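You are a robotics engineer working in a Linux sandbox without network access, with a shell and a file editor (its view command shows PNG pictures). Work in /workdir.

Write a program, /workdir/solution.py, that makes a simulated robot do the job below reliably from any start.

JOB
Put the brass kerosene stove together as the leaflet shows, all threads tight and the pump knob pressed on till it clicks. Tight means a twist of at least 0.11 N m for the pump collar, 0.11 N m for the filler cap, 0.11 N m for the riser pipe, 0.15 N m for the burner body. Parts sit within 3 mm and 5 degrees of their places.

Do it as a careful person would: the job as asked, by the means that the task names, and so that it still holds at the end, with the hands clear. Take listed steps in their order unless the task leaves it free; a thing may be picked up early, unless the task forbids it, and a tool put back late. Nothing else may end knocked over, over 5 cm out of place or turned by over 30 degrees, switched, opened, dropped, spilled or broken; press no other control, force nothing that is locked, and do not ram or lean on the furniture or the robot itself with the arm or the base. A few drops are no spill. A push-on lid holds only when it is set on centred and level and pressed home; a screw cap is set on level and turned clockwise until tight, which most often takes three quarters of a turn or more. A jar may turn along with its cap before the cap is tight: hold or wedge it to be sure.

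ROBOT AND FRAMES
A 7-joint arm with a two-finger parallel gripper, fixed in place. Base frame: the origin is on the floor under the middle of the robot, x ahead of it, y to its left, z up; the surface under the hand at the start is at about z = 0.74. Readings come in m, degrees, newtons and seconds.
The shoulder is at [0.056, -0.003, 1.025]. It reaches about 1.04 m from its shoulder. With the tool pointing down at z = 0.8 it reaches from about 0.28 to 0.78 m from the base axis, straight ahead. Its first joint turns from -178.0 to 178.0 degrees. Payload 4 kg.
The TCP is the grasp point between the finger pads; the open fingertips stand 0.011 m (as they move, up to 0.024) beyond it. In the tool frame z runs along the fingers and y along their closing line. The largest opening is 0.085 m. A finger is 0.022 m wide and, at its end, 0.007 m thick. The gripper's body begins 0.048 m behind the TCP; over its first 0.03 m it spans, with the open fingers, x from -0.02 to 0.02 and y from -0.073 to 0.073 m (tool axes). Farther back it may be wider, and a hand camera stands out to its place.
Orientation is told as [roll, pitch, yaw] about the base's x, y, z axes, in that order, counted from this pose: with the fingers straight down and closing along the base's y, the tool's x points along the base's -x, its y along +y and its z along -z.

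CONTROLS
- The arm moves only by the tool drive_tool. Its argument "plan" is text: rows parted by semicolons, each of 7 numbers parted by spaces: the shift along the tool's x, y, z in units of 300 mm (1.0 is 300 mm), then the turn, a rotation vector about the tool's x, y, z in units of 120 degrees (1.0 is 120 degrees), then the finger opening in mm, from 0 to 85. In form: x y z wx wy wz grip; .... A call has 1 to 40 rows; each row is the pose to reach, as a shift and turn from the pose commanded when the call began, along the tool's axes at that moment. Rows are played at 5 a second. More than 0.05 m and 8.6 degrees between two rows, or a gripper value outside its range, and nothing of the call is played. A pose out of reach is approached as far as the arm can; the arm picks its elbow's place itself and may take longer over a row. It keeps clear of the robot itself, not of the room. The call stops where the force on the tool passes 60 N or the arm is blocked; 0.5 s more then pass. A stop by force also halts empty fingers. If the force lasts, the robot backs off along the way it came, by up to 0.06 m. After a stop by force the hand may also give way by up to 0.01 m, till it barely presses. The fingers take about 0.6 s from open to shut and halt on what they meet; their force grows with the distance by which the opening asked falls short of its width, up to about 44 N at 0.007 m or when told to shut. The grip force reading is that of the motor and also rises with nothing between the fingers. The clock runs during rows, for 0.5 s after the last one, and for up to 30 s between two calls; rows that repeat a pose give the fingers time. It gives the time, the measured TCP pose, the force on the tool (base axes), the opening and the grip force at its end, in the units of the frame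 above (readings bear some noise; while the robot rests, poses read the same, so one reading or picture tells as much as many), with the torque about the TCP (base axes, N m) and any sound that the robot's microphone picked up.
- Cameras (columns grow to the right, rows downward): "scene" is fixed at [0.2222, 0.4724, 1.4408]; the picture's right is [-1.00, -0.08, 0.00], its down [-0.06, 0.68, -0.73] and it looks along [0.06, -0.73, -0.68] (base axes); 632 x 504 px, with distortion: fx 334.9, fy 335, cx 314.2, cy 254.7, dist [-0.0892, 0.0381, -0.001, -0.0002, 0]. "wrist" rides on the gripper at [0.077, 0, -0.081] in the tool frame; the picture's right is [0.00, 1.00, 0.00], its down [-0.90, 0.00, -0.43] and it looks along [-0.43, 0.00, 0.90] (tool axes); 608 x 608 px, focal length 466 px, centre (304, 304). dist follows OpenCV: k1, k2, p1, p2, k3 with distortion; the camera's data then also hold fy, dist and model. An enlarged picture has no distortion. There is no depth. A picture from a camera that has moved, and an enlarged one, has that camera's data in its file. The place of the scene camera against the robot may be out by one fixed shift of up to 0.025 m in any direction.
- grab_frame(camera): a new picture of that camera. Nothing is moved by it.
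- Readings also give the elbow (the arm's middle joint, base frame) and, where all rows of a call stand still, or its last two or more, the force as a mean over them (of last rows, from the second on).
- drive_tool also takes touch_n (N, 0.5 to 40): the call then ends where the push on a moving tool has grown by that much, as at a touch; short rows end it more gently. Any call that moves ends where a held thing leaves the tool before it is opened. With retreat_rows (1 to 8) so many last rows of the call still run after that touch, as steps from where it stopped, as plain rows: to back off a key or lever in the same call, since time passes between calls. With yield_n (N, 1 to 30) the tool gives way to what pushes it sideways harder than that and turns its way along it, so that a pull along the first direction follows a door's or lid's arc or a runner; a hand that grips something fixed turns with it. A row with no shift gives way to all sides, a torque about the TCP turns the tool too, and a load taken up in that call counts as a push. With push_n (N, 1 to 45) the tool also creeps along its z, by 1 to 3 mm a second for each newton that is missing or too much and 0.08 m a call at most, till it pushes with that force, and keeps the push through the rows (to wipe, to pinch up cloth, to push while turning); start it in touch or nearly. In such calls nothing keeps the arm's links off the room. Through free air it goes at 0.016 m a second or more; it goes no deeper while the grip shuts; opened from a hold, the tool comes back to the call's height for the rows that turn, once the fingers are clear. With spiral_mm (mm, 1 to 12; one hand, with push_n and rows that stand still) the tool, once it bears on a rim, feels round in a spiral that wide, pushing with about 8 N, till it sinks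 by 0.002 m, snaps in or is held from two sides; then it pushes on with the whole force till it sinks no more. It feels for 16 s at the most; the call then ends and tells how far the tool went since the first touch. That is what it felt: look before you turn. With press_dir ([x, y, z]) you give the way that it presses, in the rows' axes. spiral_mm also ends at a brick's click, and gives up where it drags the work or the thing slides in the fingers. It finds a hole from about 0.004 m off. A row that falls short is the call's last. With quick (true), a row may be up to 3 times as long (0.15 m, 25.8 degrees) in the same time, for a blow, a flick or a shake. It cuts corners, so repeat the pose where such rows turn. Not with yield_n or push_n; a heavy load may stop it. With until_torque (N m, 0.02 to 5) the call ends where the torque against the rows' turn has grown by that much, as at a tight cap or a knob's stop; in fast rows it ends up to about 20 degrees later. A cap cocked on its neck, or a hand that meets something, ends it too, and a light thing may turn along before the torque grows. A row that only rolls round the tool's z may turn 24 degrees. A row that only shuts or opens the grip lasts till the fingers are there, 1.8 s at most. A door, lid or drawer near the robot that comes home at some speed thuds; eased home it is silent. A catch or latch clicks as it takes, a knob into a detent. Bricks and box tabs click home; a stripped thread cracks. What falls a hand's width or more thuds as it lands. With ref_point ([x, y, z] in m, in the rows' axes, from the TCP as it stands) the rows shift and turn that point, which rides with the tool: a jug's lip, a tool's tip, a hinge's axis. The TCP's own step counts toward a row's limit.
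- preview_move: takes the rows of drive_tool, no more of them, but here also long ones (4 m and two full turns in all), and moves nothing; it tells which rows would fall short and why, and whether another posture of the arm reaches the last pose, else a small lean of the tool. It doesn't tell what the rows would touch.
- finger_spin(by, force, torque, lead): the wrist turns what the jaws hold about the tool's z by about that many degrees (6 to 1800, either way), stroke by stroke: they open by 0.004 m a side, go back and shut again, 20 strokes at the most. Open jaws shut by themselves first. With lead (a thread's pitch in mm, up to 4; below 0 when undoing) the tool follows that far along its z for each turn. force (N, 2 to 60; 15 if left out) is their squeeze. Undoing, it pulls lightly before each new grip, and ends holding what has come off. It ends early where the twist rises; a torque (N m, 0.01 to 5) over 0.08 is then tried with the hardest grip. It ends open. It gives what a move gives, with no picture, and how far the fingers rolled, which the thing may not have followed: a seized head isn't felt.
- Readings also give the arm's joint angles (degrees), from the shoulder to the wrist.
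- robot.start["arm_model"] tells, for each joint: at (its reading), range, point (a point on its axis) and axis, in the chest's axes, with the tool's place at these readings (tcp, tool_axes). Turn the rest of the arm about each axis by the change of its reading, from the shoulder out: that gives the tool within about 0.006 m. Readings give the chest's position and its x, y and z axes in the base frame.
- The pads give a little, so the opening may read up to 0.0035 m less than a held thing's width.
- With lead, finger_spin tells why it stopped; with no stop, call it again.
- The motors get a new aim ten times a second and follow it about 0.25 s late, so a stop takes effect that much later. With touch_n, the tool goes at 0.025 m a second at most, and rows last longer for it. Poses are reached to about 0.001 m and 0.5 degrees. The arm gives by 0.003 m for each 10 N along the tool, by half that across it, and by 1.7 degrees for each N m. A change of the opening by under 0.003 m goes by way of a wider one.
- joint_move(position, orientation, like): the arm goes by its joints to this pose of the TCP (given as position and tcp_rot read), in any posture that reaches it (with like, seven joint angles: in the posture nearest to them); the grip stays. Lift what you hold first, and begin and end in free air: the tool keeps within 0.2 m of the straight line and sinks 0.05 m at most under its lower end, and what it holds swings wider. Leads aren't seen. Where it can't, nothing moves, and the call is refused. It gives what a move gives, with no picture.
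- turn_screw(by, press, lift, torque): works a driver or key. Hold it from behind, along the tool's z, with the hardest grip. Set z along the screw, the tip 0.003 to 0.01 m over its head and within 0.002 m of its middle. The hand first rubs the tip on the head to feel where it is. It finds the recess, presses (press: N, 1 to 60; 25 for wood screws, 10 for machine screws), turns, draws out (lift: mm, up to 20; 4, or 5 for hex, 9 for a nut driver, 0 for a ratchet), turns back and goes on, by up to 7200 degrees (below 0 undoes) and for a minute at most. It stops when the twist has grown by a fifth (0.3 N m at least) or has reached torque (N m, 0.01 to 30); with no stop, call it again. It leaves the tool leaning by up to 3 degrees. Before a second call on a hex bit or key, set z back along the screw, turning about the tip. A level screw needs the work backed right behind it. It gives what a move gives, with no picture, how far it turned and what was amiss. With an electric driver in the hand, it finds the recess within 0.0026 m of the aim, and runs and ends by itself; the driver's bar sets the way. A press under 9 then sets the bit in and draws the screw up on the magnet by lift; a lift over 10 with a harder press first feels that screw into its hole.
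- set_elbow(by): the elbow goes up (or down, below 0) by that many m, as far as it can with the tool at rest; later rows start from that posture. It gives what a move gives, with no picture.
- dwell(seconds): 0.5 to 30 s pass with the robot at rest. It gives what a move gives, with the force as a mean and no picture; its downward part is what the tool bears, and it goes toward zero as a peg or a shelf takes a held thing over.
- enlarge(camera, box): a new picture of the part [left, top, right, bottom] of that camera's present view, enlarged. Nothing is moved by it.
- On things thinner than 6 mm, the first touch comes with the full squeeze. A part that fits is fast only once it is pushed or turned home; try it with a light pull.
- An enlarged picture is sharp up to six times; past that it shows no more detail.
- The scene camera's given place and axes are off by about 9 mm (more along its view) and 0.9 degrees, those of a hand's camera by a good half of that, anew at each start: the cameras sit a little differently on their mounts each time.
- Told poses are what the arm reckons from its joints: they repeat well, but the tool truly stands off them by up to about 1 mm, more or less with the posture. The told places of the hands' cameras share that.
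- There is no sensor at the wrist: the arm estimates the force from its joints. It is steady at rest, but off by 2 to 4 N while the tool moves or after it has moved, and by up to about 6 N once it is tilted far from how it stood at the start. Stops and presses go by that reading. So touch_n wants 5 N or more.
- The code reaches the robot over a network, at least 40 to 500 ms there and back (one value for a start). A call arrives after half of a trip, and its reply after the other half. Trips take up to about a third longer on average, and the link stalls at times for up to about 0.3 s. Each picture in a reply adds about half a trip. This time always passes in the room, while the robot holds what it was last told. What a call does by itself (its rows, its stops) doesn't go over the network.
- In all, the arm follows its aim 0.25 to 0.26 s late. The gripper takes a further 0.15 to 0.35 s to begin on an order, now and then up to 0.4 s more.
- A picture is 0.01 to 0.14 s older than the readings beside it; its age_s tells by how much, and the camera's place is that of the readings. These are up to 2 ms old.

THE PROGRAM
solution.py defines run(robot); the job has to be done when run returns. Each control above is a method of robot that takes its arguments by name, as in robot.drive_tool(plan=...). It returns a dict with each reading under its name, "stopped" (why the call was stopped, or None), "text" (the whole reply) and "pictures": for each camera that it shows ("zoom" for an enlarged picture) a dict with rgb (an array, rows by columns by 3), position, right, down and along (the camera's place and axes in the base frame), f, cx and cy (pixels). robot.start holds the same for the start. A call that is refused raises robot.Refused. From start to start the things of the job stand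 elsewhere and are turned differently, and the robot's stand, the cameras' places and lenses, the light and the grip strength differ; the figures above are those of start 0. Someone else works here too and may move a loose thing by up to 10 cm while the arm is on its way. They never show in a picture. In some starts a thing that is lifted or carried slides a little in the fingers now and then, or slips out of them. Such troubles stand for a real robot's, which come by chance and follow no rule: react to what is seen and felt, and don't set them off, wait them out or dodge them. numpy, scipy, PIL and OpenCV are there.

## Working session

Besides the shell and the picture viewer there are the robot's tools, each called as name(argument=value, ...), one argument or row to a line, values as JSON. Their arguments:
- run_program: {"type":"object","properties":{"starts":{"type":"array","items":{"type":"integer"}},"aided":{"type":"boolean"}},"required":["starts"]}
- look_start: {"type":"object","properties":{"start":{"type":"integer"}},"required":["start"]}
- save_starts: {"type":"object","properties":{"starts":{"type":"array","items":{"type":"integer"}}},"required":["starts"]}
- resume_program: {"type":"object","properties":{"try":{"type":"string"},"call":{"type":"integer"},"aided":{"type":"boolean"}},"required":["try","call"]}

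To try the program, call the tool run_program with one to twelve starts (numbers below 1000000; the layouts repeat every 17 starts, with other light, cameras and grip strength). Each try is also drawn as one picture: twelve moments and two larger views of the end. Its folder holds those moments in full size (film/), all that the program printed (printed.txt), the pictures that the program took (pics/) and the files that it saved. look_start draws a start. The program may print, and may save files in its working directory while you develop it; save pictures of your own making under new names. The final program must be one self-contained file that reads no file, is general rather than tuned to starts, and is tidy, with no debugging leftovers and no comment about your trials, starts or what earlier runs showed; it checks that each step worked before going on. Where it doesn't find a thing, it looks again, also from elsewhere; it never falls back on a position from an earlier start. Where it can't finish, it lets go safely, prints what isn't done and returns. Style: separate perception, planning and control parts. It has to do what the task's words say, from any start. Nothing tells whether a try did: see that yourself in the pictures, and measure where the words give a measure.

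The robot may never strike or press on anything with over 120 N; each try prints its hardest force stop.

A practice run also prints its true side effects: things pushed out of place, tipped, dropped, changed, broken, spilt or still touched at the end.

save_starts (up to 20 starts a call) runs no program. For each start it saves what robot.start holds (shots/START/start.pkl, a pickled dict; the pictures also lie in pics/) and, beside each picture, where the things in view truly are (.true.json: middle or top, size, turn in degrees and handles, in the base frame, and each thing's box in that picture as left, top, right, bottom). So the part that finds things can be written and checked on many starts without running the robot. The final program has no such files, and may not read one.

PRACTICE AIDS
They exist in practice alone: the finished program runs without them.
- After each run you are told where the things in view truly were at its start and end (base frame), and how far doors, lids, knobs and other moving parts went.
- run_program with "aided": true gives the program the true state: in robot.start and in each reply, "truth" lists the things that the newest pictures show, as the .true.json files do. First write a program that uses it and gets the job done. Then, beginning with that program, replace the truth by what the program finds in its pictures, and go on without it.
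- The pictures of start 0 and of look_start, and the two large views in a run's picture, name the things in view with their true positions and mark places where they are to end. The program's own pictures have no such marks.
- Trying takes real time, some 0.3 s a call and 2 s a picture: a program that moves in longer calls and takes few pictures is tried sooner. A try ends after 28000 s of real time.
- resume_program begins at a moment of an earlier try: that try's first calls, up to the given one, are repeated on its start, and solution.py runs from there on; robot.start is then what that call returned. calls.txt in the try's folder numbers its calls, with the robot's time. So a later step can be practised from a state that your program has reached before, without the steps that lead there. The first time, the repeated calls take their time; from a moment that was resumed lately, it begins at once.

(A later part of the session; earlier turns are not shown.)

run_program(
  starts=[448,546,482,490,487,424],
  aided=true,
)

```text
start 448: the program ran to its end; ended at 961 s after 325 calls; force stops 0; side effects: none; picture: runs/052_start448/film.png
truly, at the start (base frame, m): stove tank middle [0.324, 0.336, 0.803], turned -42.0 degrees; pump rod middle [0.186, 0.528, 0.79], turned -18.0 degrees; spirit cup middle [0.493, 0.389, 0.747], turned 142.0 degrees; burner thimble middle [0.433, 0.103, 0.748], turned 38.0 degrees; flame cap middle [0.073, 0.409, 0.752], turned -48.0 degrees; wind shield middle [0.355, 0.571, 0.765], turned -159.0 degrees; stove leg middle [0.144, 0.542, 0.835], turned -18.0 degrees; stove leg middle [0.101, 0.556, 0.835], turned -18.0 degrees; stove leg middle [0.058, 0.57, 0.835], turned -18.0 degrees; pan ring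 middle [0.759, 0.335, 0.75], turned -160.0 degrees; filler cap middle [0.474, 0.265, 0.75], turned -167.0 degrees; riser pipe middle [0.229, 0.513, 0.809], turned -18.0 degrees; pump collar middle [0.489, 0.095, 0.748], turned -50.0 degrees; burner body middle [0.602, 0.112, 0.761], turned -122.0 degrees; pump knob middle [0.365, 0.127, 0.753], turned 62.0 degrees
truly, at the end (base frame, m): stove tank middle [0.325, 0.336, 0.803], turned -41.0 degrees; spirit cup middle [0.332, 0.344, 0.867], turned 163.0 degrees; flame cap middle [0.333, 0.345, 0.908], turned -90.0 degrees; wind shield middle [0.332, 0.345, 0.895], turned -167.0 degrees; stove leg middle [0.27, 0.274, 0.851], turned -53.0 degrees; stove leg middle [0.424, 0.325, 0.851], turned -62.0 degrees; stove leg middle [0.302, 0.433, 0.851], turned -51.0 degrees; pan ring middle [0.326, 0.337, 0.937], turned -42.0 degrees; filler cap middle [0.275, 0.356, 0.826], turned -116.0 degrees; riser pipe middle [0.332, 0.344, 0.844], turned -70.0 degrees; pump collar middle [0.351, 0.289, 0.863], turned -11.0 degrees; burner body middle [0.332, 0.344, 0.885], turned -104.0 degrees; pump knob middle [0.351, 0.289, 0.9], turned 120.0 degrees
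The stove is put together.

start 546: the program ran to its end; ended at 876 s after 307 calls; force stops 0; side effects: none; picture: runs/052_start546/film.png
truly, at the start (base frame, m): stove tank middle [0.564, 0.142, 0.803], turned 99.0 degrees; pump rod middle [0.443, 0.35, 0.79], turned -39.0 degrees; spirit cup middle [0.737, -0.129, 0.747], turned -131.0 degrees; burner thimble middle [0.72, -0.024, 0.748], turned -58.0 degrees; flame cap middle [0.34, 0.212, 0.752], turned 168.0 degrees; wind shield middle [0.415, 0.53, 0.765], turned -35.0 degrees; stove leg middle [0.408, 0.378, 0.835], turned -39.0 degrees; stove leg middle [0.373, 0.406, 0.835], turned -39.0 degrees; stove leg middle [0.338, 0.434, 0.835], turned -39.0 degrees; pan ring middle [0.882, 0.023, 0.75], turned -59.0 degrees; filler cap middle [0.664, -0.07, 0.75], turned 12.0 degrees; riser pipe middle [0.478, 0.321, 0.809], turned -39.0 degrees; pump collar middle [0.39, 0.26, 0.748], turned 92.0 degrees; burner body middle [0.799, 0.176, 0.761], turned -48.0 degrees; pump knob middle [0.794, -0.225, 0.753], turned 142.0 degrees; peg block middle [0.408, 0.378, 0.764], turned 141.0 degrees
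truly, at the end (base frame, m): stove tank middle [0.564, 0.142, 0.803], turned 98.0 degrees; spirit cup middle [0.553, 0.141, 0.867], turned -101.0 degrees; flame cap middle [0.553, 0.141, 0.908], turned 147.0 degrees; wind shield middle [0.553, 0.141, 0.895], turned -77.0 degrees; stove leg middle [0.646, 0.154, 0.851], turned -71.0 degrees; stove leg middle [0.494, 0.214, 0.851], turned -62.0 degrees; stove leg middle [0.518, 0.053, 0.851], turned -93.0 degrees; pan ring middle [0.549, 0.131, 0.937], turned -22.0 degrees; filler cap middle [0.588, 0.095, 0.826], turned 33.0 degrees; riser pipe middle [0.552, 0.14, 0.844], turned -40.0 degrees; pump collar middle [0.574, 0.194, 0.863], turned 71.0 degrees; burner body middle [0.552, 0.14, 0.885], turned -59.0 degrees; pump knob middle [0.574, 0.195, 0.9], turned -144.0 degrees; peg block middle [0.408, 0.378, 0.764], turned 141.0 degrees
The stove is put together.

start 482: the program ran to its end; ended at 1026 s after 325 calls; force stops 0; side effects: none; picture: runs/052_start482/film.png
truly, at the start (base frame, m): stove tank middle [0.324, 0.336, 0.803], turned -42.0 degrees; pump rod middle [0.186, 0.528, 0.79], turned -18.0 degrees; spirit cup middle [0.493, 0.389, 0.747], turned 142.0 degrees; burner thimble middle [0.433, 0.103, 0.748], turned 38.0 degrees; flame cap middle [0.073, 0.409, 0.752], turned -48.0 degrees; wind shield middle [0.355, 0.571, 0.765], turned -159.0 degrees; stove leg middle [0.144, 0.542, 0.835], turned -18.0 degrees; stove leg middle [0.101, 0.556, 0.835], turned -18.0 degrees; stove leg middle [0.058, 0.57, 0.835], turned -18.0 degrees; pan ring middle [0.759, 0.335, 0.75], turned -160.0 degrees; filler cap middle [0.474, 0.265, 0.75], turned -167.0 degrees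; riser pipe middle [0.229, 0.513, 0.809], turned -18.0 degrees; pump collar middle [0.489, 0.095, 0.748], turned -50.0 degrees; burner body middle [0.602, 0.112, 0.761], turned -122.0 degrees; pump knob middle [0.365, 0.127, 0.753], turned 62.0 degrees
truly, at the end (base frame, m): stove tank middle [0.324, 0.336, 0.803], turned -42.0 degrees; spirit cup middle [0.332, 0.344, 0.867], turned 161.0 degrees; flame cap middle [0.333, 0.344, 0.908], turned -90.0 degrees; wind shield middle [0.332, 0.345, 0.895], turned -170.0 degrees; stove leg middle [0.269, 0.274, 0.851], turned -52.0 degrees; stove leg middle [0.424, 0.326, 0.851], turned -62.0 degrees; stove leg middle [0.302, 0.434, 0.851], turned -51.0 degrees; pan ring middle [0.326, 0.338, 0.937], turned -41.0 degrees; filler cap middle [0.275, 0.356, 0.826], turned -115.0 degrees; pump collar middle [0.35, 0.289, 0.863], turned -12.0 degrees; burner body middle [0.332, 0.344, 0.885], turned -105.0 degrees; pump knob middle [0.351, 0.289, 0.9], turned 120.0 degrees; peg block middle [0.143, 0.542, 0.764], turned 162.0 degrees
The stove is put together.

start 490: the program ran to its end; ended at 1027 s after 356 calls; force stops 0; side effects: none; picture: runs/052_start490/film.png
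truly, at the start (base frame, m): stove tank middle [0.496, 0.223, 0.803], turned 141.0 degrees; pump rod middle [0.406, 0.446, 0.79], turned -57.0 degrees; spirit cup middle [0.731, 0.271, 0.747], turned -152.0 degrees; burner thimble middle [0.652, -0.046, 0.748], turned 124.0 degrees; flame cap middle [0.363, 0.303, 0.752], turned 91.0 degrees; wind shield middle [0.285, 0.391, 0.765], turned -144.0 degrees; stove leg middle [0.381, 0.483, 0.835], turned -57.0 degrees; stove leg middle [0.357, 0.521, 0.835], turned -57.0 degrees; stove leg middle [0.332, 0.559, 0.835], turned -57.0 degrees; pan ring middle [0.871, 0.119, 0.75], turned 160.0 degrees; filler cap middle [0.794, -0.048, 0.75], turned -119.0 degrees; riser pipe middle [0.43, 0.408, 0.809], turned -57.0 degrees; pump collar middle [0.623, 0.294, 0.748], turned 172.0 degrees; burner body middle [0.698, -0.091, 0.761], turned -58.0 degrees; pump knob middle [0.531, 0.049, 0.753], turned 0.0 degrees
truly, at the end (base frame, m): stove tank middle [0.496, 0.223, 0.803], turned 141.0 degrees; spirit cup middle [0.489, 0.214, 0.867], turned -109.0 degrees; flame cap middle [0.49, 0.214, 0.908], turned 62.0 degrees; wind shield middle [0.489, 0.214, 0.895], turned 177.0 degrees; stove leg middle [0.547, 0.287, 0.851], turned -93.0 degrees; stove leg middle [0.396, 0.227, 0.851], turned -89.0 degrees; stove leg middle [0.523, 0.126, 0.851], turned -109.0 degrees; pan ring middle [0.48, 0.215, 0.937], turned -98.0 degrees; filler cap middle [0.546, 0.205, 0.826], turned -94.0 degrees; riser pipe middle [0.489, 0.214, 0.844], turned -96.0 degrees; pump collar middle [0.468, 0.268, 0.863], turned 178.0 degrees; burner body middle [0.489, 0.214, 0.885], turned -46.0 degrees; pump knob middle [0.468, 0.269, 0.9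], turned 71.0 degrees; peg block middle [0.381, 0.483, 0.764], turned 123.0 degrees
Trouble with the pan ring: the hand didn't get there: stopped in row 7: the arm was blocked; the commanded pose is now the measured one.
The stove is put together.

start 487: the program ran to its end; ended at 929 s after 316 calls; force stops 0; side effects: none; picture: runs/052_start487/film.png
truly, at the start (base frame, m): stove tank middle [0.456, -0.128, 0.803], turned 116.0 degrees; pump rod middle [0.437, 0.107, 0.79], turned -96.0 degrees; spirit cup middle [0.37, -0.314, 0.747], turned 157.0 degrees; burner thimble middle [0.463, -0.362, 0.748], turned -133.0 degrees; flame cap middle [0.315, 0.075, 0.752], turned -163.0 degrees; wind shield middle [0.585, 0.092, 0.765], turned 177.0 degrees; stove leg middle [0.441, 0.152, 0.835], turned -96.0 degrees; stove leg middle [0.446, 0.197, 0.835], turned -96.0 degrees; stove leg middle [0.451, 0.242, 0.835], turned -96.0 degrees; pan ring middle [0.611, -0.476, 0.75], turned -3.0 degrees; filler cap middle [0.304, -0.414, 0.75], turned 28.0 degrees; riser pipe middle [0.432, 0.063, 0.809], turned -96.0 degrees; pump collar middle [0.451, -0.528, 0.748], turned -140.0 degrees; burner body middle [0.553, -0.297, 0.761], turned 13.0 degrees; pump knob middle [0.286, -0.132, 0.753], turned 175.0 degrees; peg block middle [0.441, 0.152, 0.764], turned 84.0 degrees
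truly, at the end (base frame, m): stove tank middle [0.456, -0.128, 0.803], turned 116.0 degrees; spirit cup middle [0.446, -0.133, 0.867], turned 162.0 degrees; flame cap middle [0.446, -0.133, 0.908], turned 162.0 degrees; wind shield middle [0.446, -0.133, 0.895], turned 153.0 degrees; stove leg middle [0.531, -0.092, 0.851], turned -135.0 degrees; stove leg middle [0.368, -0.08, 0.851], turned -135.0 degrees; stove leg middle [0.438, -0.226, 0.851], turned -165.0 degrees; pan ring middle [0.455, -0.129, 0.937], turned 116.0 degrees; filler cap middle [0.494, -0.166, 0.826], turned 64.0 degrees; riser pipe middle [0.446, -0.133, 0.844], turned -134.0 degrees; pump collar middle [0.45, -0.075, 0.863], turned -105.0 degrees; burner body middle [0.446, -0.133, 0.885], turned 1.0 degrees; pump knob middle [0.45, -0.075, 0.9], turned 130.0 degrees; peg block middle [0.441, 0.152, 0.764], turned 84.0 degrees
The stove is put together.

start 424: the program ran to its end; ended at 907 s after 314 calls; force stops 0; side effects: none; picture: runs/052_start424/film.png
truly, at the start (base frame, m): stove tank middle [0.503, 0.215, 0.803], turned -138.0 degrees; spirit cup middle [0.618, 0.021, 0.747], turned 91.0 degrees; burner thimble middle [0.662, -0.134, 0.748], turned -140.0 degrees; flame cap middle [0.363, 0.15, 0.752], turned -135.0 degrees; wind shield middle [0.31, 0.266, 0.765], turned 136.0 degrees; stove leg middle [0.372, 0.42, 0.835], turned -26.0 degrees; stove leg middle [0.332, 0.44, 0.835], turned -26.0 degrees; stove leg middle [0.292, 0.46, 0.835], turned -26.0 degrees; pan ring middle [0.878, 0.111, 0.75], turned 123.0 degrees; filler cap middle [0.429, 0.071, 0.75], turned 100.0 degrees; riser pipe middle [0.453, 0.38, 0.809], turned -26.0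 degrees; pump collar middle [0.631, 0.151, 0.748], turned 36.0 degrees; burner body middle [0.519, -0.034, 0.761], turned -86.0 degrees; pump knob middle [0.678, 0.256, 0.753], turned 74.0 degrees
truly, at the end (base frame, m): stove tank middle [0.503, 0.215, 0.803], turned -138.0 degrees; spirit cup middle [0.51, 0.207, 0.867], turned 116.0 degrees; flame cap middle [0.511, 0.207, 0.908], turned -113.0 degrees; wind shield middle [0.51, 0.207, 0.895], turned 107.0 degrees; stove leg middle [0.448, 0.276, 0.851], turned -47.0 degrees; stove leg middle [0.481, 0.117, 0.851], turned -67.0 degrees; stove leg middle [0.603, 0.226, 0.851], turned -69.0 degrees; pan ring middle [0.52, 0.209, 0.937], turned 102.0 degrees; filler cap middle [0.529, 0.262, 0.826], turned 125.0 degrees; riser pipe middle [0.51, 0.206, 0.844], turned -36.0 degrees; pump collar middle [0.454, 0.195, 0.863], turned 71.0 degrees; burner body middle [0.51, 0.206, 0.885], turned -84.0 degrees; pump knob middle [0.453, 0.195, 0.9], turned 77.0 degrees; peg block middle [0.372, 0.42, 0.764], turned 154.0 degrees; leaflet middle [0.72, 0.453, 0.873], turned -40.0 degrees
The stove is put together.
```

```bash
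cd /workdir && ls runs/052_start490 | head -20; ls runs/052_start490 | wc -l; grep -n -i "blocked" -r runs/052_start490/*.txt | cut -c1-600; cat dev/hook.py; cat src/50_control.py
```

```text
calls.txt
film
film.png
log.txt
m0310.pkl
m0333.pkl
pics
printed.txt
s0035.pkl
s0054.pkl
s0075.pkl
s0095.pkl
s0119.pkl
s0136.pkl
s0156.pkl
s0176.pkl
s0197.pkl
s0216.pkl
s0235.pkl
s0254.pkl
119
runs/052_start490/log.txt:439:318    . drive  930.9 [983.6 104.5 784.6] [  -0.4   45.3 -165.8] F [ 1.9  0.  -3.6] w 6.1 j [24. 34.] ['stops so far: 1', 'stopped in row 7: the arm was blocked']
runs/052_start490/log.txt:440:318 TROUBLE in grasp the hand didn't get there: stopped in row 7: the arm was blocked; the commanded pose is now the measured one
runs/052_start490/printed.txt:1:Trouble with the pan ring: the hand didn't get there: stopped in row 7: the arm was blocked; the commanded pose is now the measured one.


# ======== development hook
import pickle,time,os,glob,traceback
np.set_printoptions(precision=1,suppress=True,linewidth=200)
class DEV: n=0; truth={}; views=[]; job=None; t0=time.time(); obs=[]
def log(*a):
    with open('log.txt','a') as f: print(DEV.n,*a,file=f)
_SKIP=('time','position','tcp_rot','ft_force','ft_torque','grip_width','gripper_force','joint angles','elbow','chest position','chest axes',"joints allow a turn about the tool's z of",'mean force')
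_call=Arm.call
def call(self,control,**k):
    try: r=_call(self,control,**k)
    except Trouble as t: log('   !',str(t)[:150]); raise
    DEV.n+=1
    if r.get('truth'):
        for n in {t['name'] for t in r['truth']}:
            new=[t for t in r['truth'] if t['name']==n]; o=DEV.truth.get(n); DEV.truth[n]=new
            if o and n not in('idli plate','stove leg') and new[0]['foot_top_z'][0]<.75 and length(np.subtract(o[0]['centre'],new[0]['centre']))>.004: log('TRUE MOVE',n,o[0]['centre'],new[0]['centre'],'yaw',o[0]['yaw'],new[0]['yaw'],'tilt',new[0]['tilt'])
    if control not in('grab_frame','enlarge'):
        ex=[l.replace('the force on the tool changed by as much as was asked','touch').split('; the commanded')[0] for l in r['text'].split('\n') if l.split(':')[0] not in _SKIP]
        log('   .',control[:5],{a:b for a,b in k.items() if a in('touch_n','push_n','spiral_mm','by')} or '',r.get('time'),origin(self.pose),np.array(r['tcp_rot']),'F',np.array(r['ft_force']),'w',round(self.width,1),'j',self.joints[[2,6]].round(),ex or '')
    return r
Arm.call=call
_look=Arm.look
def look(self,*a,**k):
    v=_look(self,*a,**k); v.n=DEV.n
    pickle.dump(dict(rgb=cv2.imencode('.png',v.rgb)[1],focal=v.focal,centre=v.centre,told=v.told,tool=v.tool,opening=v.opening,mount=v.mount.copy(),tint=v.tint.copy(),truth=dict(DEV.truth),state=state(DEV.job)),open(f'v{DEV.n:04d}.pkl','wb'))
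    return v
Arm.look=look
def things(sc): return [sc.tank,sc.block,sc.leaflet,*sc.parts]
def state(job):
    sc=job.scene; ix=sc.parts.index
    return dict(tint=job.arm.tint.copy(),places=sc.places,poses=[t.pose for t in things(sc)],pegged=[ix(p) for p in sc.pegged],mounted=[ix(p) for p in sc.mounted],mount=job.arm.mount.copy(),seats=[p.seat for p in sc.parts],opening=job.arm.opening)
def restore(sc,s):
    for t,p in zip(things(sc),s['poses']): t.pose=p
    for t,p in zip(sc.parts[10:13],s['seats'][10:13]): t.seat=p
    sc.places=s.get('places',[]); sc.pegged={sc.parts[i] for i in s['pegged']}; sc.mounted=[sc.parts[i] for i in s['mounted']]
def err(t):
    T=DEV.truth.get({'tank':'stove tank'}.get(t.name,t.name))
    if not T or t.pose is None: return ''
    k=t.skin(); c=apply(t.pose,(k.min(0)+k.max(0))/2*((1,1,1) if t.period else (0,0,1)))
    b=min(T,key=lambda b:length(np.array(b['centre'])*1000-c))
    return f"err {c-np.array(b['centre'])*1000} tilt {angle_between(t.pose[:3,2],Z):.1f}/{b['tilt']}"
def spy(cls,name):
    f=getattr(cls,name)
    def g(self,*a,**k):
        t=a[0] if a and isinstance(a[0],Thing) else None; p0=None if t is None else t.pose; c=time.process_time()
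        if cls is Job: log('>',name,t.name if t else '')
        try: r=f(self,*a,**k)
        except Trouble as e:
            if not hasattr(e,'told'): log('TROUBLE in',name,e); e.told=1
            raise
        if name=='make_out':
            t.pose=r[1]; log(' < make_out',t.name,f'{r[0]:.2f}',t.middle().round(),err(t),[v.n for v in a[2]]); t.pose=p0; pickle.dump((a[1],r[1],[v.n for v in a[2]],self.parts.index(t)),open(f'm{DEV.n:04d}.pkl','wb'))
        elif t is not None and t.pose is not None and cls is Scene:
            x=''
            V=[a[1]] if isinstance(a[1],View) else a[1]
            if isinstance(V,list) and V: x=f'sup {support(t,t.pose,V,self.known(t))[0]:.2f} v{[v.n for v in V]}'
            log(' <',name,t.name,r if np.size(r)<4 else '',origin(t.pose),'d',origin(t.pose)-origin(p0) if p0 is not None else '',x,err(t),f'{time.process_time()-c:.1f}s')
        return r
    setattr(cls,name,g)
for _n in [n for n in vars(Scene) if n.startswith(('track','find','make_out'))]: spy(Scene,_n)
for _n in [n for n,f in vars(Job).items() if callable(f) and n[0]!='_' and n not in('travel','tool_for','install','gap')]: spy(Job,_n)
_init=Job.__init__
def init(self,robot): _init(self,robot); DEV.job=self
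Job.__init__=init
_install=Job.install
def install(self,part,**a):
    if a: log('NOTE reinstall',part.name); return _install(self,part,**a)
    if part in self.scene.mounted and DEV.n==0 or (ONLY and part.name not in ONLY): return
    pickle.dump(state(self),open(f's{DEV.n:04d}.pkl','wb')); log('=====',part.name,round(time.time()-DEV.t0))
    return _install(self,part)
Job.install=install
_ready=Job.get_ready
def ready(self):
    if not STATE: _ready(self); log('mount',origin(self.arm.mount),turn_of(self.arm.mount)); return
    s=pickle.loads(bytes.fromhex(STATE)); restore(self.scene,s); self.arm.mount[:]=s['mount']; self.arm.opening=s['opening']; self.arm.tint[:]=s.get('tint',0)
Job.get_ready=ready
_ainit=Arm.__init__
def ainit(self,robot):
    if 'wrist' not in (robot.start.get('pictures') or {}): robot.start['pictures']=robot.grab_frame(camera='wrist')['pictures']
    _ainit(self,robot)
Arm.__init__=ainit
_run=run
def run(robot):
    try: _run(robot)
    except Exception as e: DEV.job.arm.look(); robot.grab_frame(camera='scene'); print(repr(e)[:150],[(f.name,f.lineno) for f in traceback.extract_tb(e.__traceback__) if f.name!='g'][-3:])
# ---------------------------------------------------------------------------- control

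class Trouble(Exception):
    """A step didn't go as planned."""


def paced(poses, step):
    """Poses along the path that lie at most `step` mm and 8 degrees apart."""
    ways = [inverse(a) @ b for a, b in itertools.pairwise(poses)]
    marks = np.cumsum([0] + [max(length(origin(way)) / step, length(turn_of(way)) / 8, 1e-6) for way in ways])
    places = np.interp(np.linspace(0, marks[-1], math.ceil(marks[-1]) + 1)[1:-1], marks, range(len(poses)))
    return [blend(poses[int(at)], poses[int(at) + 1], at % 1) for at in places] + [poses[-1]]


class Arm:
    """The robot's controls and readings, in mm and in the base frame."""
    LEVEL = np.diag([-1.0, 1.0, -1.0])

    def __init__(self, robot):
        self.robot, self.opening, self.clicked = robot, 85, False
        self.mount, self.tint = np.eye(4), np.zeros(3, np.float32)
        self.note(robot.start)
        self.first_view = View(robot.start["pictures"]["wrist"], self.mount, self.tint, self.pose, self.width)

    def note(self, reply):
        self.pose = frame(1000 * np.array(reply["position"]))
        self.pose[:3, :3] = Rotation.from_euler("xyz", reply["tcp_rot"], degrees=True).as_matrix() @ self.LEVEL
        self.joints, self.width = np.array(reply["joint angles"], float), 1000 * reply["grip_width"]

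    def call(self, control, **arguments):
        try:
            reply = getattr(self.robot, control)(**arguments)
        except self.robot.Refused as refusal:
            raise Trouble(f"the robot refused {control}: {refusal}") from refusal
        if "position" in reply:
            self.note(reply)
        self.clicked |= bool(re.search("^heard.*(snap|click)", reply["text"], re.MULTILINE))
        return reply

    def look(self, at=None):
        """A picture of the wrist camera, enlarged round the points `at` if they are given."""
        if at is None:
            picture = self.call("grab_frame", camera="wrist")["pictures"]["wrist"]
        else:
            pixels = self.first_view.project(apply(self.first_view.tool @ inverse(self.pose), at))
            side = len(self.first_view.rgb)
            half = int(np.clip(np.ptp(pixels, axis=0).max() / 2 + 30, 70, side / 2))
            middle = ((pixels.min(0) + pixels.max(0)) / 2).clip(half, side - half).astype(int)
            box = np.concatenate([middle - half, middle + half]).tolist()
            picture = self.call("enlarge", camera="wrist", box=box)["pictures"]["zoom"]
        return View(picture, self.mount, self.tint, self.pose, self.width)

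    def drive(self, poses, **options):
        """Plays the poses as rows, until they end or a call is stopped; returns the last reply."""
        while True:
            ways = itertools.takewhile(lambda way: length(turn_of(way)) < 165, inverse(self.pose) @ poses[:40])
            rows = [(*origin(way) / 300, *turn_of(way) / 120, self.opening) for way in ways]
            reply = self.call("drive_tool", plan=";".join(" ".join(f"{x:.6f}" for x in row) for row in rows), **options)
            poses = poses[len(rows):]
            if "left the tool" in (reply["stopped"] or ""):
                raise Trouble("it slipped from the fingers")
            if reply["stopped"] or not poses:
                return reply
            poses[:1] = paced([self.pose, poses[0]], 25)

    def follow(self, *poses, step=40):
        goal = poses[-1]
        reply = self.drive(paced([self.pose, *poses], step) + [goal])
        if not reply["stopped"] and 3 < length(origin(self.pose) - origin(goal)) < 20:
            reply = self.drive(paced([self.pose, goal], step) + [goal])
        if reply["stopped"] or length(origin(self.pose) - origin(goal)) > 6:
            raise Trouble(f"the hand didn't get there: {reply['stopped'] or 'out of reach'}")

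    def rise(self, by):
        self.drive(paced([self.pose, shifted(self.pose, by * Z)], 15))

    def settle(self, pose, point=(0, 0, 0)):
        """Takes out what that point of the tool's frame stands aside from its place at the pose."""
        for allowed in np.arange(0.5, 1.05, 0.1):
            miss = (apply(pose, point) - apply(self.pose, point)) * (1, 1, 0)
            if length(miss) > allowed:
                self.follow(shifted(self.pose, 0.5 * miss))

    def feel(self, *poses, step=1.5, force=7):
        """Goes slowly along the poses until something is touched; tells whether it was."""
        touched = bool(self.drive(paced([self.pose, *poses], step), touch_n=force)["stopped"])
        if not touched and length(origin(self.pose) - origin(poses[-1])) > 15:
            raise Trouble("the hand didn't get there: out of reach")
        return touched

    def spiral(self):
        """Feels round for the hole while pressing lightly down."""
        self.drive([self.pose] * 5, push_n=10, spiral_mm=3, press_dir=(-self.pose[2, :3]).tolist())

    def spin(self, by, torque):
        """Screws until the twist rises or the turn is made: how far the fingers rolled, and whether it rose."""
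        rolled = 0
        for _ in range(4):
            reply = self.call("finger_spin", by=math.copysign(min(abs(by) - rolled, 1800), by), force=20,
                              torque=torque, lead=math.copysign(PITCH, by))
            rolled += abs(reply.get("fingers rolled", 0))
            if reply["stopped"] or rolled > abs(by) - 10:
                break
        return rolled, "torque asked" in (reply["stopped"] or "")

    def grip(self, opening):
        self.opening = min(opening, 85)
        self.drive([self.pose])

    def swing(self, pose):
        """Goes by the joints, high in free air, to the pose with the elbow up."""
        start, end = self.joints, posture(pose)
        for joints in np.linspace(start, end, math.ceil(np.abs(end - start)[:6].max() / 45) + 1)[1:]:
            tool = tool_at(joints)
            angles = Rotation.from_matrix(tool[:3, :3] @ self.LEVEL).as_euler("xyz", degrees=True)
            reply = self.call("joint_move", position=(origin(tool) / 1000).tolist(), orientation=angles.tolist(),
                              like=joints.tolist())
            if reply["stopped"]:
                raise Trouble(f"the arm was stopped: {reply['stopped']}")

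    def raise_elbow(self):
        if abs(self.joints[2]) > 35:
            self.call("set_elbow", by=0.2)

    def untwist(self):
        """Passing over the shoulder, the upper arm can turn right round; this is undone high in free air."""
        if abs(self.joints[2]) > 90:
            self.rise(SURVEY_HEIGHT - self.pose[2, 3])
            self.swing(relaxed(self.pose))
```

```bash
cd /workdir && cat src/40_plan.py
```

```text
# ---------------------------------------------------------------------------- planning

SHOULDER = np.array([60.0, 0.0, 1025.0])
UPPER_ARM, FOREARM, HAND = 421, 314, 310
LENS, GAZE = np.array([77.0, 0.0, -81.0]), np.array([-0.43, 0.0, 0.9])
SURVEY_HEIGHT = 1150


def outward(point):
    return bearing(point - SHOULDER)


def posture(tool):
    """The joint angles that give the tool that pose with the elbow up."""
    def corner(a, b, opposite):
        return math.degrees(math.acos(np.clip((a * a + b * b - opposite ** 2) / (2 * a * b), -1, 1)))

    wrist = apply(tool, -HAND * Z) - SHOULDER
    lift = angle_between(wrist, Z) - corner(UPPER_ARM, length(wrist), FOREARM)
    elbow = 180 - corner(UPPER_ARM, FOREARM, length(wrist))
    rest = inverse(frame(turn=bearing(wrist) * Z) @ frame(turn=(lift + elbow) * Y)) @ tool @ frame(turn=180 * Z)
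    twist, bend, roll = Rotation.from_matrix(rest[:3, :3]).as_euler("ZYZ", degrees=True)
    return np.array([bearing(wrist), lift, 0, elbow, -twist, bend, -roll])


def tool_at(joints):
    pose = frame(SHOULDER)
    for twist, bend, link in zip(joints[0:6:2] * (1, -1, -1), joints[1:6:2], (UPPER_ARM, FOREARM, HAND)):
        pose = pose @ frame(turn=twist * Z) @ frame(turn=bend * Y) @ frame(link * Z)
    return pose @ frame(turn=(180 - joints[6]) * Z)


def within_reach(tool, spare=1.0):
    """Whether the arm can take that pose, with that share of the usual margin to its joints' ends."""
    _, _, _, elbow, twist, bend, roll = np.abs(posture(tool))
    return (3 + 15 * spare < elbow < 145 - 5 * spare and twist < 165 - 45 * spare
            and 12 * spare < bend < 117 - 5 * spare and roll < 175 - 25 * spare)


def relaxed(tool):
    """The pose with the fingertips swung outward as far as it takes to spare a stretched arm or a bent wrist."""
    for _ in range(10):
        joints = posture(tool)
        if joints[3] > 15 and joints[5] < 112:
            break
        tool = turned(tool, origin(tool), polar(4, outward(origin(tool)) - 90))
    return tool


def clearance(tool, opening, obstacles, enough):
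    """The least gap between the hand and the obstacle points, up to what is enough."""
    local = (obstacles - origin(tool)) @ tool[:3, :3]
    local = local[(local[:, 2] < fingertip(opening) + enough) & (np.abs(local[:, 1]) < 75 + enough)
                  & (np.abs(local[:, 0] - 22) < 75 + enough)]
    return min(block.distance(local).min(initial=enough) for block in hand_blocks(opening))


def survey_poses(aside):
    """Poses high above the table, all turned about the shoulder by the angle `aside`."""
    rounds = ((380, 25, np.arange(-60, 93, 38)), (580, 35, np.arange(85, -56, -28)))
    return [at_height(hand_pose(SHOULDER + polar(radius, angle), angle, lean), SURVEY_HEIGHT)
            for radius, lean, angles in rounds for angle in angles + aside]


def viewpoints(target, distance, rolls, obstacles):
    """For about each roll of the hand, if there is one: a free tool pose at which the camera looks at the target."""
    for roll in rolls:
        for share, lean in itertools.product((1, 0.6, 0.3), (0, 10, -10, 20, -20, 30, 40, 50)):
            tool = hand_pose(target, outward(target) + share * roll, lean) @ frame(-LENS - distance * GAZE)
            if within_reach(shifted(tool, 20 * Z)) and clearance(tool, 85, obstacles, 30) >= 30:
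                yield tool
                break


def hold(part, heading, lean, grip):
    """The tool's pose in the part's frame when it grips there, with that heading and that lean to the part's axis."""
    sine, cosine = math.sin(math.radians(lean)), math.cos(math.radians(lean))
    aside = 8 * sine if cosine > 0.3 else 0
    depth = part.depth + 5 * (part.slim and abs(lean) > 20)
    beyond = (depth - (11 - abs(aside)) * abs(sine)) / cosine if cosine > 0.3 else 5
    return hand_pose(grip, heading, lean) @ frame((aside, 0, min(beyond, depth) - fingertip(part.width)))


def hold_by_ends(part, roll, lean):
    """The tool's pose in the part's frame when the fingers close along its axis."""
    beside = frame(part.height / 2 * Z, lean * Z) @ frame(turn=90 * X) @ frame(turn=roll * Z)
    return beside @ frame((7 - fingertip(part.height)) * Z)


def grasps(part, lean):
    """The ways to hold the part with that lean. In the pads' corners, a long part swings unless held by its middle."""
    if part.period or abs(lean) < 28:
        return [hold(part, heading, lean, part.grip) for heading in ((0, 180) if part.period else (0,))]
    if part.height > 100:
        shares = (0.58, 0.7, 0.42) + (0.87, 0.25, 0.07) * (abs(abs(lean) - 90) < 20)
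        return [hold(part, 0, lean, share * part.height * Z) for share in shares]
    ways = [hold(part, 0, lean, part.grip - lower * Z) for lower in ((0, 8, 21) if part.slim else (0, 4))]
    if part.height < 70 and part.radius < 20 and 60 < lean < 120:
        ways += [hold_by_ends(part, roll, lean) for roll in (0, 180)]
    return ways


def span(part, grasp):
    """How far apart the fingers are in that grasp."""
    return part.height if abs(grasp[2, 1]) > 0.7 else part.width


def stances(part, pose):
    """The poses that look like that one and have the part's y axis about level, for the fingers to close along it."""
    if tilt_of(pose) < 4:
        pose = upright(pose, part.grip)
    elif not part.period:
        pose = frame(origin(pose), bearing(pose[:3, 2]) * Z) @ frame(turn=tilt_of(pose) * Y)
    alike = [pose @ frame(turn=angle * Z) for angle in range(0, 360, part.period or 10)]
    return [pose for pose in alike if abs(pose[2, 1]) < 0.36]


def resting_places(part, place):
    """Lists of poses in which the part can be let go on the table there, those that end more upright first."""
    rests = [rest for rest in part.rests() if has_heading(part, rest) or not part.peg]
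    if not part.period:
        rests += [part.grounded(frame(turn=tilt * Y)) for tilt in (60, 90)]
    for rest in sorted(rests, key=lambda pose: tilt_of(pose) > 135):
        headings = range(0, part.period or 360, 20) if has_heading(part, rest) else [0]
        yield turns(shifted(rest, (place - part.middle(rest)) * (1, 1, 0)), headings, part.height / 2 * Z)


def lowest(tool, blocks):
    return min(apply(tool, block.corners)[:, 2].min() for block in blocks)


def off_the_ground(part, pose, grasp, openings):
    """The grasp, drawn back as far as keeps the fingertips off whatever the part rests on at that pose."""
    tool, ground = pose @ grasp, apply(pose, part.skin(20))[:, 2].min()
    limit = ground + 2.4 if ground > TABLE + 10 else TABLE + 1
    below = limit - min(lowest(tool, finger_blocks(opening)) for opening in openings)
    up = unit(Z - tool[2, 1] * tool[:3, 1])
    return inverse(pose) @ shifted(tool, max(below, 0) * up / max(up[2], 0.5))


def safe_height(tool, opening, part, grasp, obstacles, berth=50):
    """The least height of the tool at which the hand, and the part if it holds one, pass over all within `berth`."""
    level = shifted(tool, -origin(tool))
    offsets = apply(level, np.concatenate([block.corners for block in hand_blocks(opening)]))
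    if part:
        offsets = np.concatenate([offsets, apply(level @ inverse(grasp), part.skin(20)) - part.sag * Z])
    away = length(obstacles[:, :2] - tool[:2, 3]).astype(int)
    tops = np.full(2000, TABLE + 30)
    np.maximum.at(tops, away.clip(0, 1999), obstacles[:, 2])
    return (np.maximum.accumulate(tops)[(length(offsets[:, :2]) + berth).astype(int)] - offsets[:, 2]).max() + 20


def bite(part, grasp):
    """Over what length the pads touch the part; their very ends count for less."""
    x, _, z = apply(inverse(grasp), part.waist()).T
    inside = fingertip(span(part, grasp)) - z
    return ramp(inside, -0.5, 2)[(np.abs(x) < 11) & (inside < 30)].sum()


def comfort(part, pose, grasp, opening):
    """How well a grasp of the part at that pose suits the fingers and the arm, from 0 to 1."""
    tool, firm = pose @ grasp, ramp(bite(part, grasp), 2, min(9, len(part.waist())))
    lean = 180 - tilt_of(tool)
    if lean > 68 or not firm or not within_reach(tool) or lowest(tool, hand_blocks(opening)[4:]) < TABLE + 8:
        return 0
    slack = ramp(opening - span(part, grasp), -2, 14)
    return firm * slack * (1 - abs(posture(tool)[6]) / 400) * (1 - lean / 75) * (1 - abs(tool[2, 1]))


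def room(part, pose, grasp, opening, obstacles):
    """How freely the hand gets there from above, from 0 to 1."""
    tool = pose @ grasp
    gap = min(clearance(shifted(tool, rise * Z), opening, obstacles, 8) for rise in (0, 25))
    above = max(safe_height(tool, opening, part, grasp, obstacles) - part.sag, tool[2, 3] + part.entry + 35)
    return ramp(gap, 1, 8) * within_reach(at_height(tool, above))


def easiest(part, choices, obstacles, to_beat=0):
    """The best of the (pose, grasp, opening) choices, with its ease in front; None if none is better than that."""
    best = None
    for ease, choice in sorted(((comfort(part, *choice), choice) for choice in choices), key=lambda rated: -rated[0]):
        if ease > to_beat and (ease := ease * room(part, *choice, obstacles)) > to_beat:
            to_beat, best = ease, (ease, *choice)
    return best


def choices_for(part, poses, grasp, slacks=(12,)):
    width = span(part, grasp)
    return [(stance, off_the_ground(part, stance, grasp, (width, width + slack)), min(width + slack, 85))
            for pose in poses for stance in stances(part, pose) for slack in slacks]


@dataclass
class Transfer:
    source: np.ndarray       # the part's pose where it is taken
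    target: np.ndarray       # and where it is set down
    grasp: np.ndarray        # the tool's pose in the part's frame
    opening: float           # of the fingers before they shut
    ease: float


def plan_transfer(part, start, targets, obstacles):
    """The easiest way to bring the part from that pose to one of the target poses, or None."""
    best, plan = 0, None
    for lean in sorted(range(-176, 177, 8), key=lambda angle: abs(angle - 1)):
        if best > max(0.15, 0.7 * (1 - abs(lean) / 90)):
            break
        for grasp in grasps(part, lean):
            taking = easiest(part, choices_for(part, [start], grasp, (22, 12, 7)), obstacles, best)
            setting = taking and easiest(part, choices_for(part, targets, taking[2]), obstacles, best)
            if not setting:
                continue
            (_, source, _, opening), (_, target, grasp, _) = taking, setting
            take, put = source @ grasp, target @ grasp
            way = route(take, put, posture(take)[6], opening, part, grasp, obstacles)
            if all(within_reach(tool, spare=0.3) for tool in way):
                best = min(taking[0], setting[0])
                plan = Transfer(source, target, grasp, opening, best)
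    return plan


def choose_transfer(part, scene):
    """To its seat if that can be done in one go; else to a free place on the table, where it will lie better."""
    obstacles, seat = scene.obstacles(part), scene.seat(part)
    if plan := plan_transfer(part, part.pose, [seat], obstacles):
        return plan
    for rests in resting_places(part, free_place(scene, part)):
        onward = [getattr(plan_transfer(part, rest, [seat], obstacles), "ease", 0) for rest in rests]
        handy = [rest for rest, ease in zip(rests, onward) if ease >= 0.6 * max(onward)]
        if plan := plan_transfer(part, part.pose, handy, obstacles):
            return plan
    return None


def plan_nudge(part, scene):
    """How the shut fingers can push a part that they can't grip into the open: their pose and way, or None."""
    obstacles, middle = scene.obstacles(part), part.middle()
    surfaces, inland = KDTree(obstacles), unit(free_place(scene, part) - middle)
    best, nudge = 0, None
    for angle, heading in itertools.product(range(0, 360, 5), range(0, 360, 15)):
        way = polar(1, angle)
        gaps = surfaces.query(middle + np.outer((0, 15, 30, 45), way))[0]
        behind = ((middle - part.points(3)) @ way).max() + 16
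        tool = hand_pose(middle - behind * way + (fingertip(0) - 2) * Z, heading)
        if gaps.min() > gaps[0] - 3 and within_reach(tool):
            gap = min(clearance(shifted(tool, far * way), 0, obstacles, 6) for far in (0, 25, 50))
            worth = ramp(gap, 0, 6) * ramp(gaps[-1] - gaps[0], 0, 40) * (2 + way @ inland)
            if worth > best:
                best, nudge = worth, (tool, 50 * way)
    return nudge


def free_place(scene, part):
    """A roomy spot within easy reach, well between places where things have stood on the table."""
    def worth(spot):
        return min(length((obstacles - spot)[:, :2]).min(), 130) - abs(length((spot - SHOULDER)[:2]) - 480) / 4

    obstacles = scene.obstacles(part)[::5]
    return max((sum(places) / 3 for places in itertools.combinations_with_replacement(scene.places, 3)), key=worth)


def route(start, goal, wrist_angle, opening, part, grasp, obstacles):
    """Tool poses from start to goal: up, straight across over the things on the way, and down."""
    ends = start, goal
    rolls = [wrap(heading_of(end) - outward(origin(end))) for end in ends]
    rolls[0] = wrist_angle + wrap(rolls[0] - wrist_angle)
    leans = [frame(turn=-heading_of(end) * Z) @ shifted(end, -origin(end)) for end in ends]
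    nearest = min(260, *(length((origin(end) - SHOULDER)[:2]) for end in ends))
    count = math.ceil(max(length(origin(goal) - origin(start)) / 20, abs(rolls[1] - rolls[0]) / 20, 1))
    poses = []
    for share in np.linspace(0, 1, count + 1):
        place = origin(blend(start, goal, share))
        place += polar(max(0, nearest - length((place - SHOULDER)[:2])), outward(place))
        heading = outward(place) + rolls[0] + share * (rolls[1] - rolls[0])
        poses.append(frame(place, heading * Z) @ blend(*leans, share))
    for _ in range(2):
        heights = np.array([max(pose[2, 3], safe_height(pose, opening, part, grasp, obstacles)) for pose in poses])
        heights = np.minimum(np.maximum.accumulate(heights), np.maximum.accumulate(heights[::-1])[::-1])
        poses = [relaxed(at_height(pose, height)) for pose, height in zip(poses, heights)]
    return [*poses, goal]
```

```bash
cd /workdir && sed -n 405,500p runs/052_start490/log.txt | cut -c1-220
```

```text
291    . drive  848.0 [522.5 124.7 973. ] [   0.3   -0.2 -168.8] F [ 0.6 -0.2 -1. ] w 22.0 j [-2. -5.] 
291 > inspect stove leg
292  < track_seated stove leg True [523.5 125.3 762. ] d [-0.2  0.5 -0.4] sup 0.67 v[292] err [ 0.4 -0.8 -0. ] tilt 0.1/0 0.1s
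292 ===== pan ring 888
292 > put_on pan ring
292 > fetch pan ring
292 > approach pan ring
293 TRUE MOVE pan ring [0.871, 0.119, 0.75] [0.943, 0.105, 0.75] yaw 160.0 165.0 tilt 0
293    . drive  851.6 [918.5 118.  821.3] [   0.1   32.1 -170.1] F [ 0.5 -0.3 -0.4] w 27.0 j [-2.  3.] 
294 TRUE MOVE pan ring [0.943, 0.105, 0.75] [0.947, 0.104, 0.75] yaw 165.0 165.0 tilt 0
295  < track pan ring False [868.3 108.8 740. ] d [0. 0. 0.] sup 0.01 v[294, 295] err [-75.4  13.7   0. ] tilt 0.0/0 0.2s
295 > search pan ring
295 > search_part pan ring
295 > colour_maps pan ring
295 > look_round 
296    . drive  854.2 [ 818.3  136.1 1029.5] [  0.   30.  151.6] F [ 1.   1.5 -1. ] w 27.0 j [ 19. -44.] 
297    . drive  855.8 [ 818.4  135.9 1029.5] [  0.   30.1 151.6] F [ 1.9  1.6 -0.8] w 85.1 j [ 19. -44.] 
299    . drive  857.7 [ 812.2  100.9 1030.2] [  -0.1   29.9 -172.2] F [ 0.8  0.1 -0.5] w 85.1 j [1. 1.] 
301    . drive  859.6 [ 826.7   68.9 1027.2] [  -0.3   29.9 -136.8] F [ 0.9 -0.1 -0.9] w 85.1 j [-16.  44.] 
302 > look_closely pan ring
302 > look_round 
303    . drive  892.8 [874.5 157.3 875.5] [ -0.4  50.  138. ] F [0.8 0.2 0.6] w 85.1 j [ 54. -70.] 
304    . set_e {'by': 0.2} 894.9 [874.7 157.  875.5] [ -0.2  50.1 138. ] F [ 2.  -1.6 -0.8] w 85.1 j [ 24. -80.] ['out of reach, approached as far as the arm can: row 1']
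306    . drive  897.2 [898.8  88.3 898.9] [   0.2   30.1 -173.7] F [ 0.7  0.6 -0.7] w 85.1 j [-29. -11.] 
308    . drive  899.6 [889.5  15.9 873.8] [   0.    49.9 -126.1] F [ 1.1  1.7 -0.6] w 85.1 j [-77.  64.] 
309    . set_e {'by': 0.2} 903.0 [889.6  16.  873.9] [  -0.1   49.9 -126.2] F [ 0.3  0.8 -1.3] w 85.1 j [-14.  83.] ['out of reach, approached as far as the arm can: row 1']
310  < make_out pan ring 0.82 [945.  93. 750.] err [ 0.1 -1.8 -0. ] tilt 0.0/0 [305, 307, 310]
311    . drive  922.3 [991.5 106.1 818.8] [  -0.5   48.3 -165.2] F [ 1.5  0.7 -1.6] w 27.7 j [23. 37.] 
313  < track pan ring True [944.6  92.7 740. ] d [-0.  -0.4  0. ] sup 0.65 v[312, 313] err [ 0.1 -2.2 -0. ] tilt 0.0/0 0.3s
313 > grasp pan ring
314    . drive  923.8 [991.5 104.9 805.4] [   0.2   48.1 -165.2] F [ 2.4  0.1 -1.4] w 27.7 j [23. 37.] 
315    . drive {'touch_n': 10} 926.3 [991.3 104.7 768.7] [  -0.2   47.6 -165.6] F [2.3 0.1 0.3] w 27.7 j [22. 37.] 
316    . drive  927.3 [991.3 105.  768.9] [  -0.2   47.7 -165.5] F [2.  0.2 0.3] w 27.7 j [22. 37.] 
317    . drive  928.5 [991.4 105.2 768.9] [  -0.1   47.7 -165.5] F [ 1.5 -0.8 -0.2] w 6.1 j [22. 37.] 
318    . drive  930.9 [983.6 104.5 784.6] [  -0.4   45.3 -165.8] F [ 1.9  0.  -3.6] w 6.1 j [24. 34.] ['stops so far: 1', 'stopped in row 7: the arm was blocked']
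318 TROUBLE in grasp the hand didn't get there: stopped in row 7: the arm was blocked; the commanded pose is now the measured one
318 > recover pan ring
318 > put_aside pan ring
318 > set_down 
319    . drive  936.9 [ 575.5   47.7 1009.6] [ -0.1  47.9 -80.2] F [-0.8  0.5 -5.1] w 6.1 j [-25. 114.] ['stops so far: 1']
320    . drive  937.9 [ 577.4   47.3 1014.7] [  0.3  47.5 -80.1] F [-1.2  1.4 -4. ] w 6.1 j [-25. 114.] ['stops so far: 1']
321    . drive {'touch_n': 15} 946.8 [576.5  48.2 803.9] [ -0.2  47.6 -80.2] F [ 1.2  0.4 -3.2] w 6.1 j [-23. 128.] ['stops so far: 1']
322 TRUE MOVE pan ring [0.576, 0.004, 0.784] [0.577, 0.003, 0.75] yaw -110.0 -110.0 tilt 0
322    . drive {'touch_n': 7} 952.8 [577.5  47.9 770. ] [ -0.2  47.6 -80.2] F [-1.2  0.8 -4. ] w 6.1 j [-23. 129.] ['stops so far: 1', 'stopped in row 26: touch']
322 > release 
323    . drive  954.0 [577.5  48.  770.2] [ -0.2  47.6 -80.2] F [ 0.1  0.9 -0.9] w 16.7 j [-23. 129.] ['stops so far: 1']
324    . drive  955.4 [576.7  47.3 815.4] [ -0.2  47.6 -80.3] F [ 1.6 -0.5 -1.7] w 16.7 j [-24. 127.] ['stops so far: 1']
324 > search pan ring
324 > search_part pan ring
324 > colour_maps pan ring
324 > look_closely pan ring
324 > look_round 
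325    . drive  960.8 [590.9 -23.3 903.7] [ -0.3   6.2 122.8] F [ 0.3 -0.6 -1.9] w 16.7 j [ 51. -31.] ['stops so far: 1']
326    . drive  962.1 [591.8 -34.4 904.5] [  0.4  -0.2 100.4] F [ 0.9 -0.6  0.1] w 16.7 j [ 53. -48.] ['stops so far: 1']
327    . set_e {'by': 0.2} 963.9 [591.6 -34.1 904.2] [  0.3  -0.2 100.5] F [-0.3  0.5  0. ] w 16.7 j [ 26. -62.] ['out of reach, approached as far as the arm can: row 1', 'stops so far: 1']
328    . drive  965.6 [591.6 -34.  904.1] [  0.3  -0.2 100.5] F [-0.6  0.8 -0.4] w 85.1 j [ 26. -62.] ['stops so far: 1']
330    . drive  968.5 [621.1  -0.9 903.8] [  0.1   0.4 179.9] F [ 2.2 -0.2 -0.9] w 85.1 j [5. 3.] ['stops so far: 1']
332    . drive  971.6 [592.4  35.2 904.6] [  -0.4    0.  -100. ] F [ 0.3 -0.4 -0.9] w 85.1 j [-15.  68.] ['stops so far: 1']
333  < make_out pan ring 0.82 [587.  -1. 750.] err [ 10.7 -13.1   0. ] tilt 0.0/0 [329, 331, 333]
333 > review 
333 > look_round 
334    . drive  993.3 [ 520.5  182.8 1061. ] [ -0.1  -0.1 136.2] F [ 0.4  0.5 -0.1] w 85.1 j [ 10. -62.] ['stops so far: 1']
336    . drive  997.8 [ 483.6  255.8 1060.4] [  0.4  -0.2 -83.5] F [ 2.3 -0.5 -1.1] w 85.1 j [-21.  58.] ['stops so far: 1']
337  < track tank True [489.6 212.5 740. ] d [ 0.4 -0.4  0. ] sup 0.71 v[335, 337] err [ 0.2 -2.3  1.5] tilt 0.0/0 0.4s
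337  < track_seated wind shield True [489.8 212.5 869.5] d [0.2 0.  0. ] sup 0.84 v[335, 337] err [ 0.8 -1.5 -0.5] tilt 0.0/0 0.2s
337  < track_seated stove leg True [548.3 285.9 762. ] d [0. 0. 0.] sup 0.57 v[335, 337] err [ 1.2 -1.2 -0. ] tilt 0.1/0 0.1s
337  < track_seated stove leg True [396.7 226.6 762. ] d [0. 0. 0.] sup 0.50 v[335, 337] err [ 0.6 -0.5 -0. ] tilt 0.1/0 0.1s
337  < track_seated stove leg True [523.9 124.9 762. ] d [0. 0. 0.] sup 0.55 v[335, 337] err [ 1.  -1.1 -0. ] tilt 0.1/0 0.1s
337 > put_on pan ring
337 > fetch pan ring
337 > approach pan ring
338    . drive  1002.2 [541.4 -37.8 818.9] [  -0.2   -0.5 -140.1] F [ 0.7  1.3 -0.3] w 27.7 j [-2. 43.] ['stops so far: 1']
340  < track pan ring True [587.2  -0.4 740. ] d [0.1 0.4 0. ] sup 0.83 v[339, 340] err [ 10.8 -12.8   0. ] tilt 0.0/0 0.4s
340 > grasp pan ring
341    . drive  1003.8 [543.  -37.4 804. ] [   0.     0.2 -140.1] F [ 1. -1. -1.] w 27.7 j [-2. 43.] ['stops so far: 1']
342    . drive {'touch_n': 10} 1006.1 [542.6 -37.7 769. ] [   0.     0.2 -140.1] F [0.2 0.6 0.3] w 27.4 j [-2. 43.] ['stops so far: 1']
343    . drive  1007.3 [542.4 -37.7 768.9] [   0.     0.2 -140.1] F [-0.4 -0.4 -2. ] w 6.1 j [-2. 43.] ['stops so far: 1']
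344    . drive  1009.1 [542.8 -37.8 819.1] [   0.    -0.1 -140.1] F [-0.5  1.  -4.2] w 6.1 j [-2. 42.] ['stops so far: 1']
344 > insert pan ring
344 > aim pan ring
345    . drive  1013.3 [ 452.8  166.9 1014.9] [  -0.1    0.4 -128.7] F [ 0.  -1.1 -3.8] w 6.1 j [-12.  25.] ['stops so far: 1']
346    . drive {'touch_n': 15} 1014.3 [ 453.6  167.6 1003.5] [  -0.1   -0.2 -128.6] F [ 1.7 -0.8 -4.5] w 6.1 j [-12.  24.] ['stops so far: 1']
348  < track_held pan ring True [489.9 211.9 974.4] d [ 0.1 -1.1  0.2] sup 0.75 v[348] err [15.8  5.3 -0.7] tilt 0.5/0 1.0s
348  < track tank True [489.4 212.9 740. ] d [-0.2  0.5  0. ] sup 0.82 v[347, 348] err [-0.  -1.8  1.5] tilt 0.0/0 0.4s
348 > lower pan ring
349    . drive  1016.8 [ 453.6  168.4 1004.2] [   0.2    0.1 -128.6] F [-0.7  1.2 -5.1] w 6.1 j [-12.  24.] ['stops so far: 1']
350    . drive {'touch_n': 7} 1019.0 [452.6 168.1 971.8] [  -0.2    0.6 -128.4] F [-0.4  1.7 -2.5] w 6.1 j [-12.  25.] ['stops so far: 1']
351    . drive {'touch_n': 7} 1022.6 [453.5 168.  955.9] [  -0.1    0.6 -128.3] F [-2.3  0.3 -1.8] w 6.1 j [-12.  24.] ['stops so far: 1', 'stopped in row 16: touch']
351 > release 
352    . drive  1023.6 [452.7 168.5 956.1] [  -0.1    0.6 -128.3] F [-0.4 -0.5 -0.1] w 16.7 j [-12.  24.] ['stops so far: 1']
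353    . drive  1025.0 [ 453.1  168.2 1001. ] [  -0.1    0.6 -128.3] F [-0.3  1.2 -2.6] w 16.7 j [-12.  25.] ['stops so far: 1']
353 > inspect pan ring
354  < track_seated pan ring True [489.6 212.5 927. ] d [-0.2 -0.3 -0.6] sup 0.76 v[354] err [15.5  4.9  0. ] tilt 0.0/0 0.8s
354 > withdraw 
355    . drive  1027.4 [ 453.1  168.1 1070.5] [  -0.1    0.7 -128.3] F [-0.1  0.4 -1.3] w 16.7 j [-12.  26.] ['stops so far: 1']
```

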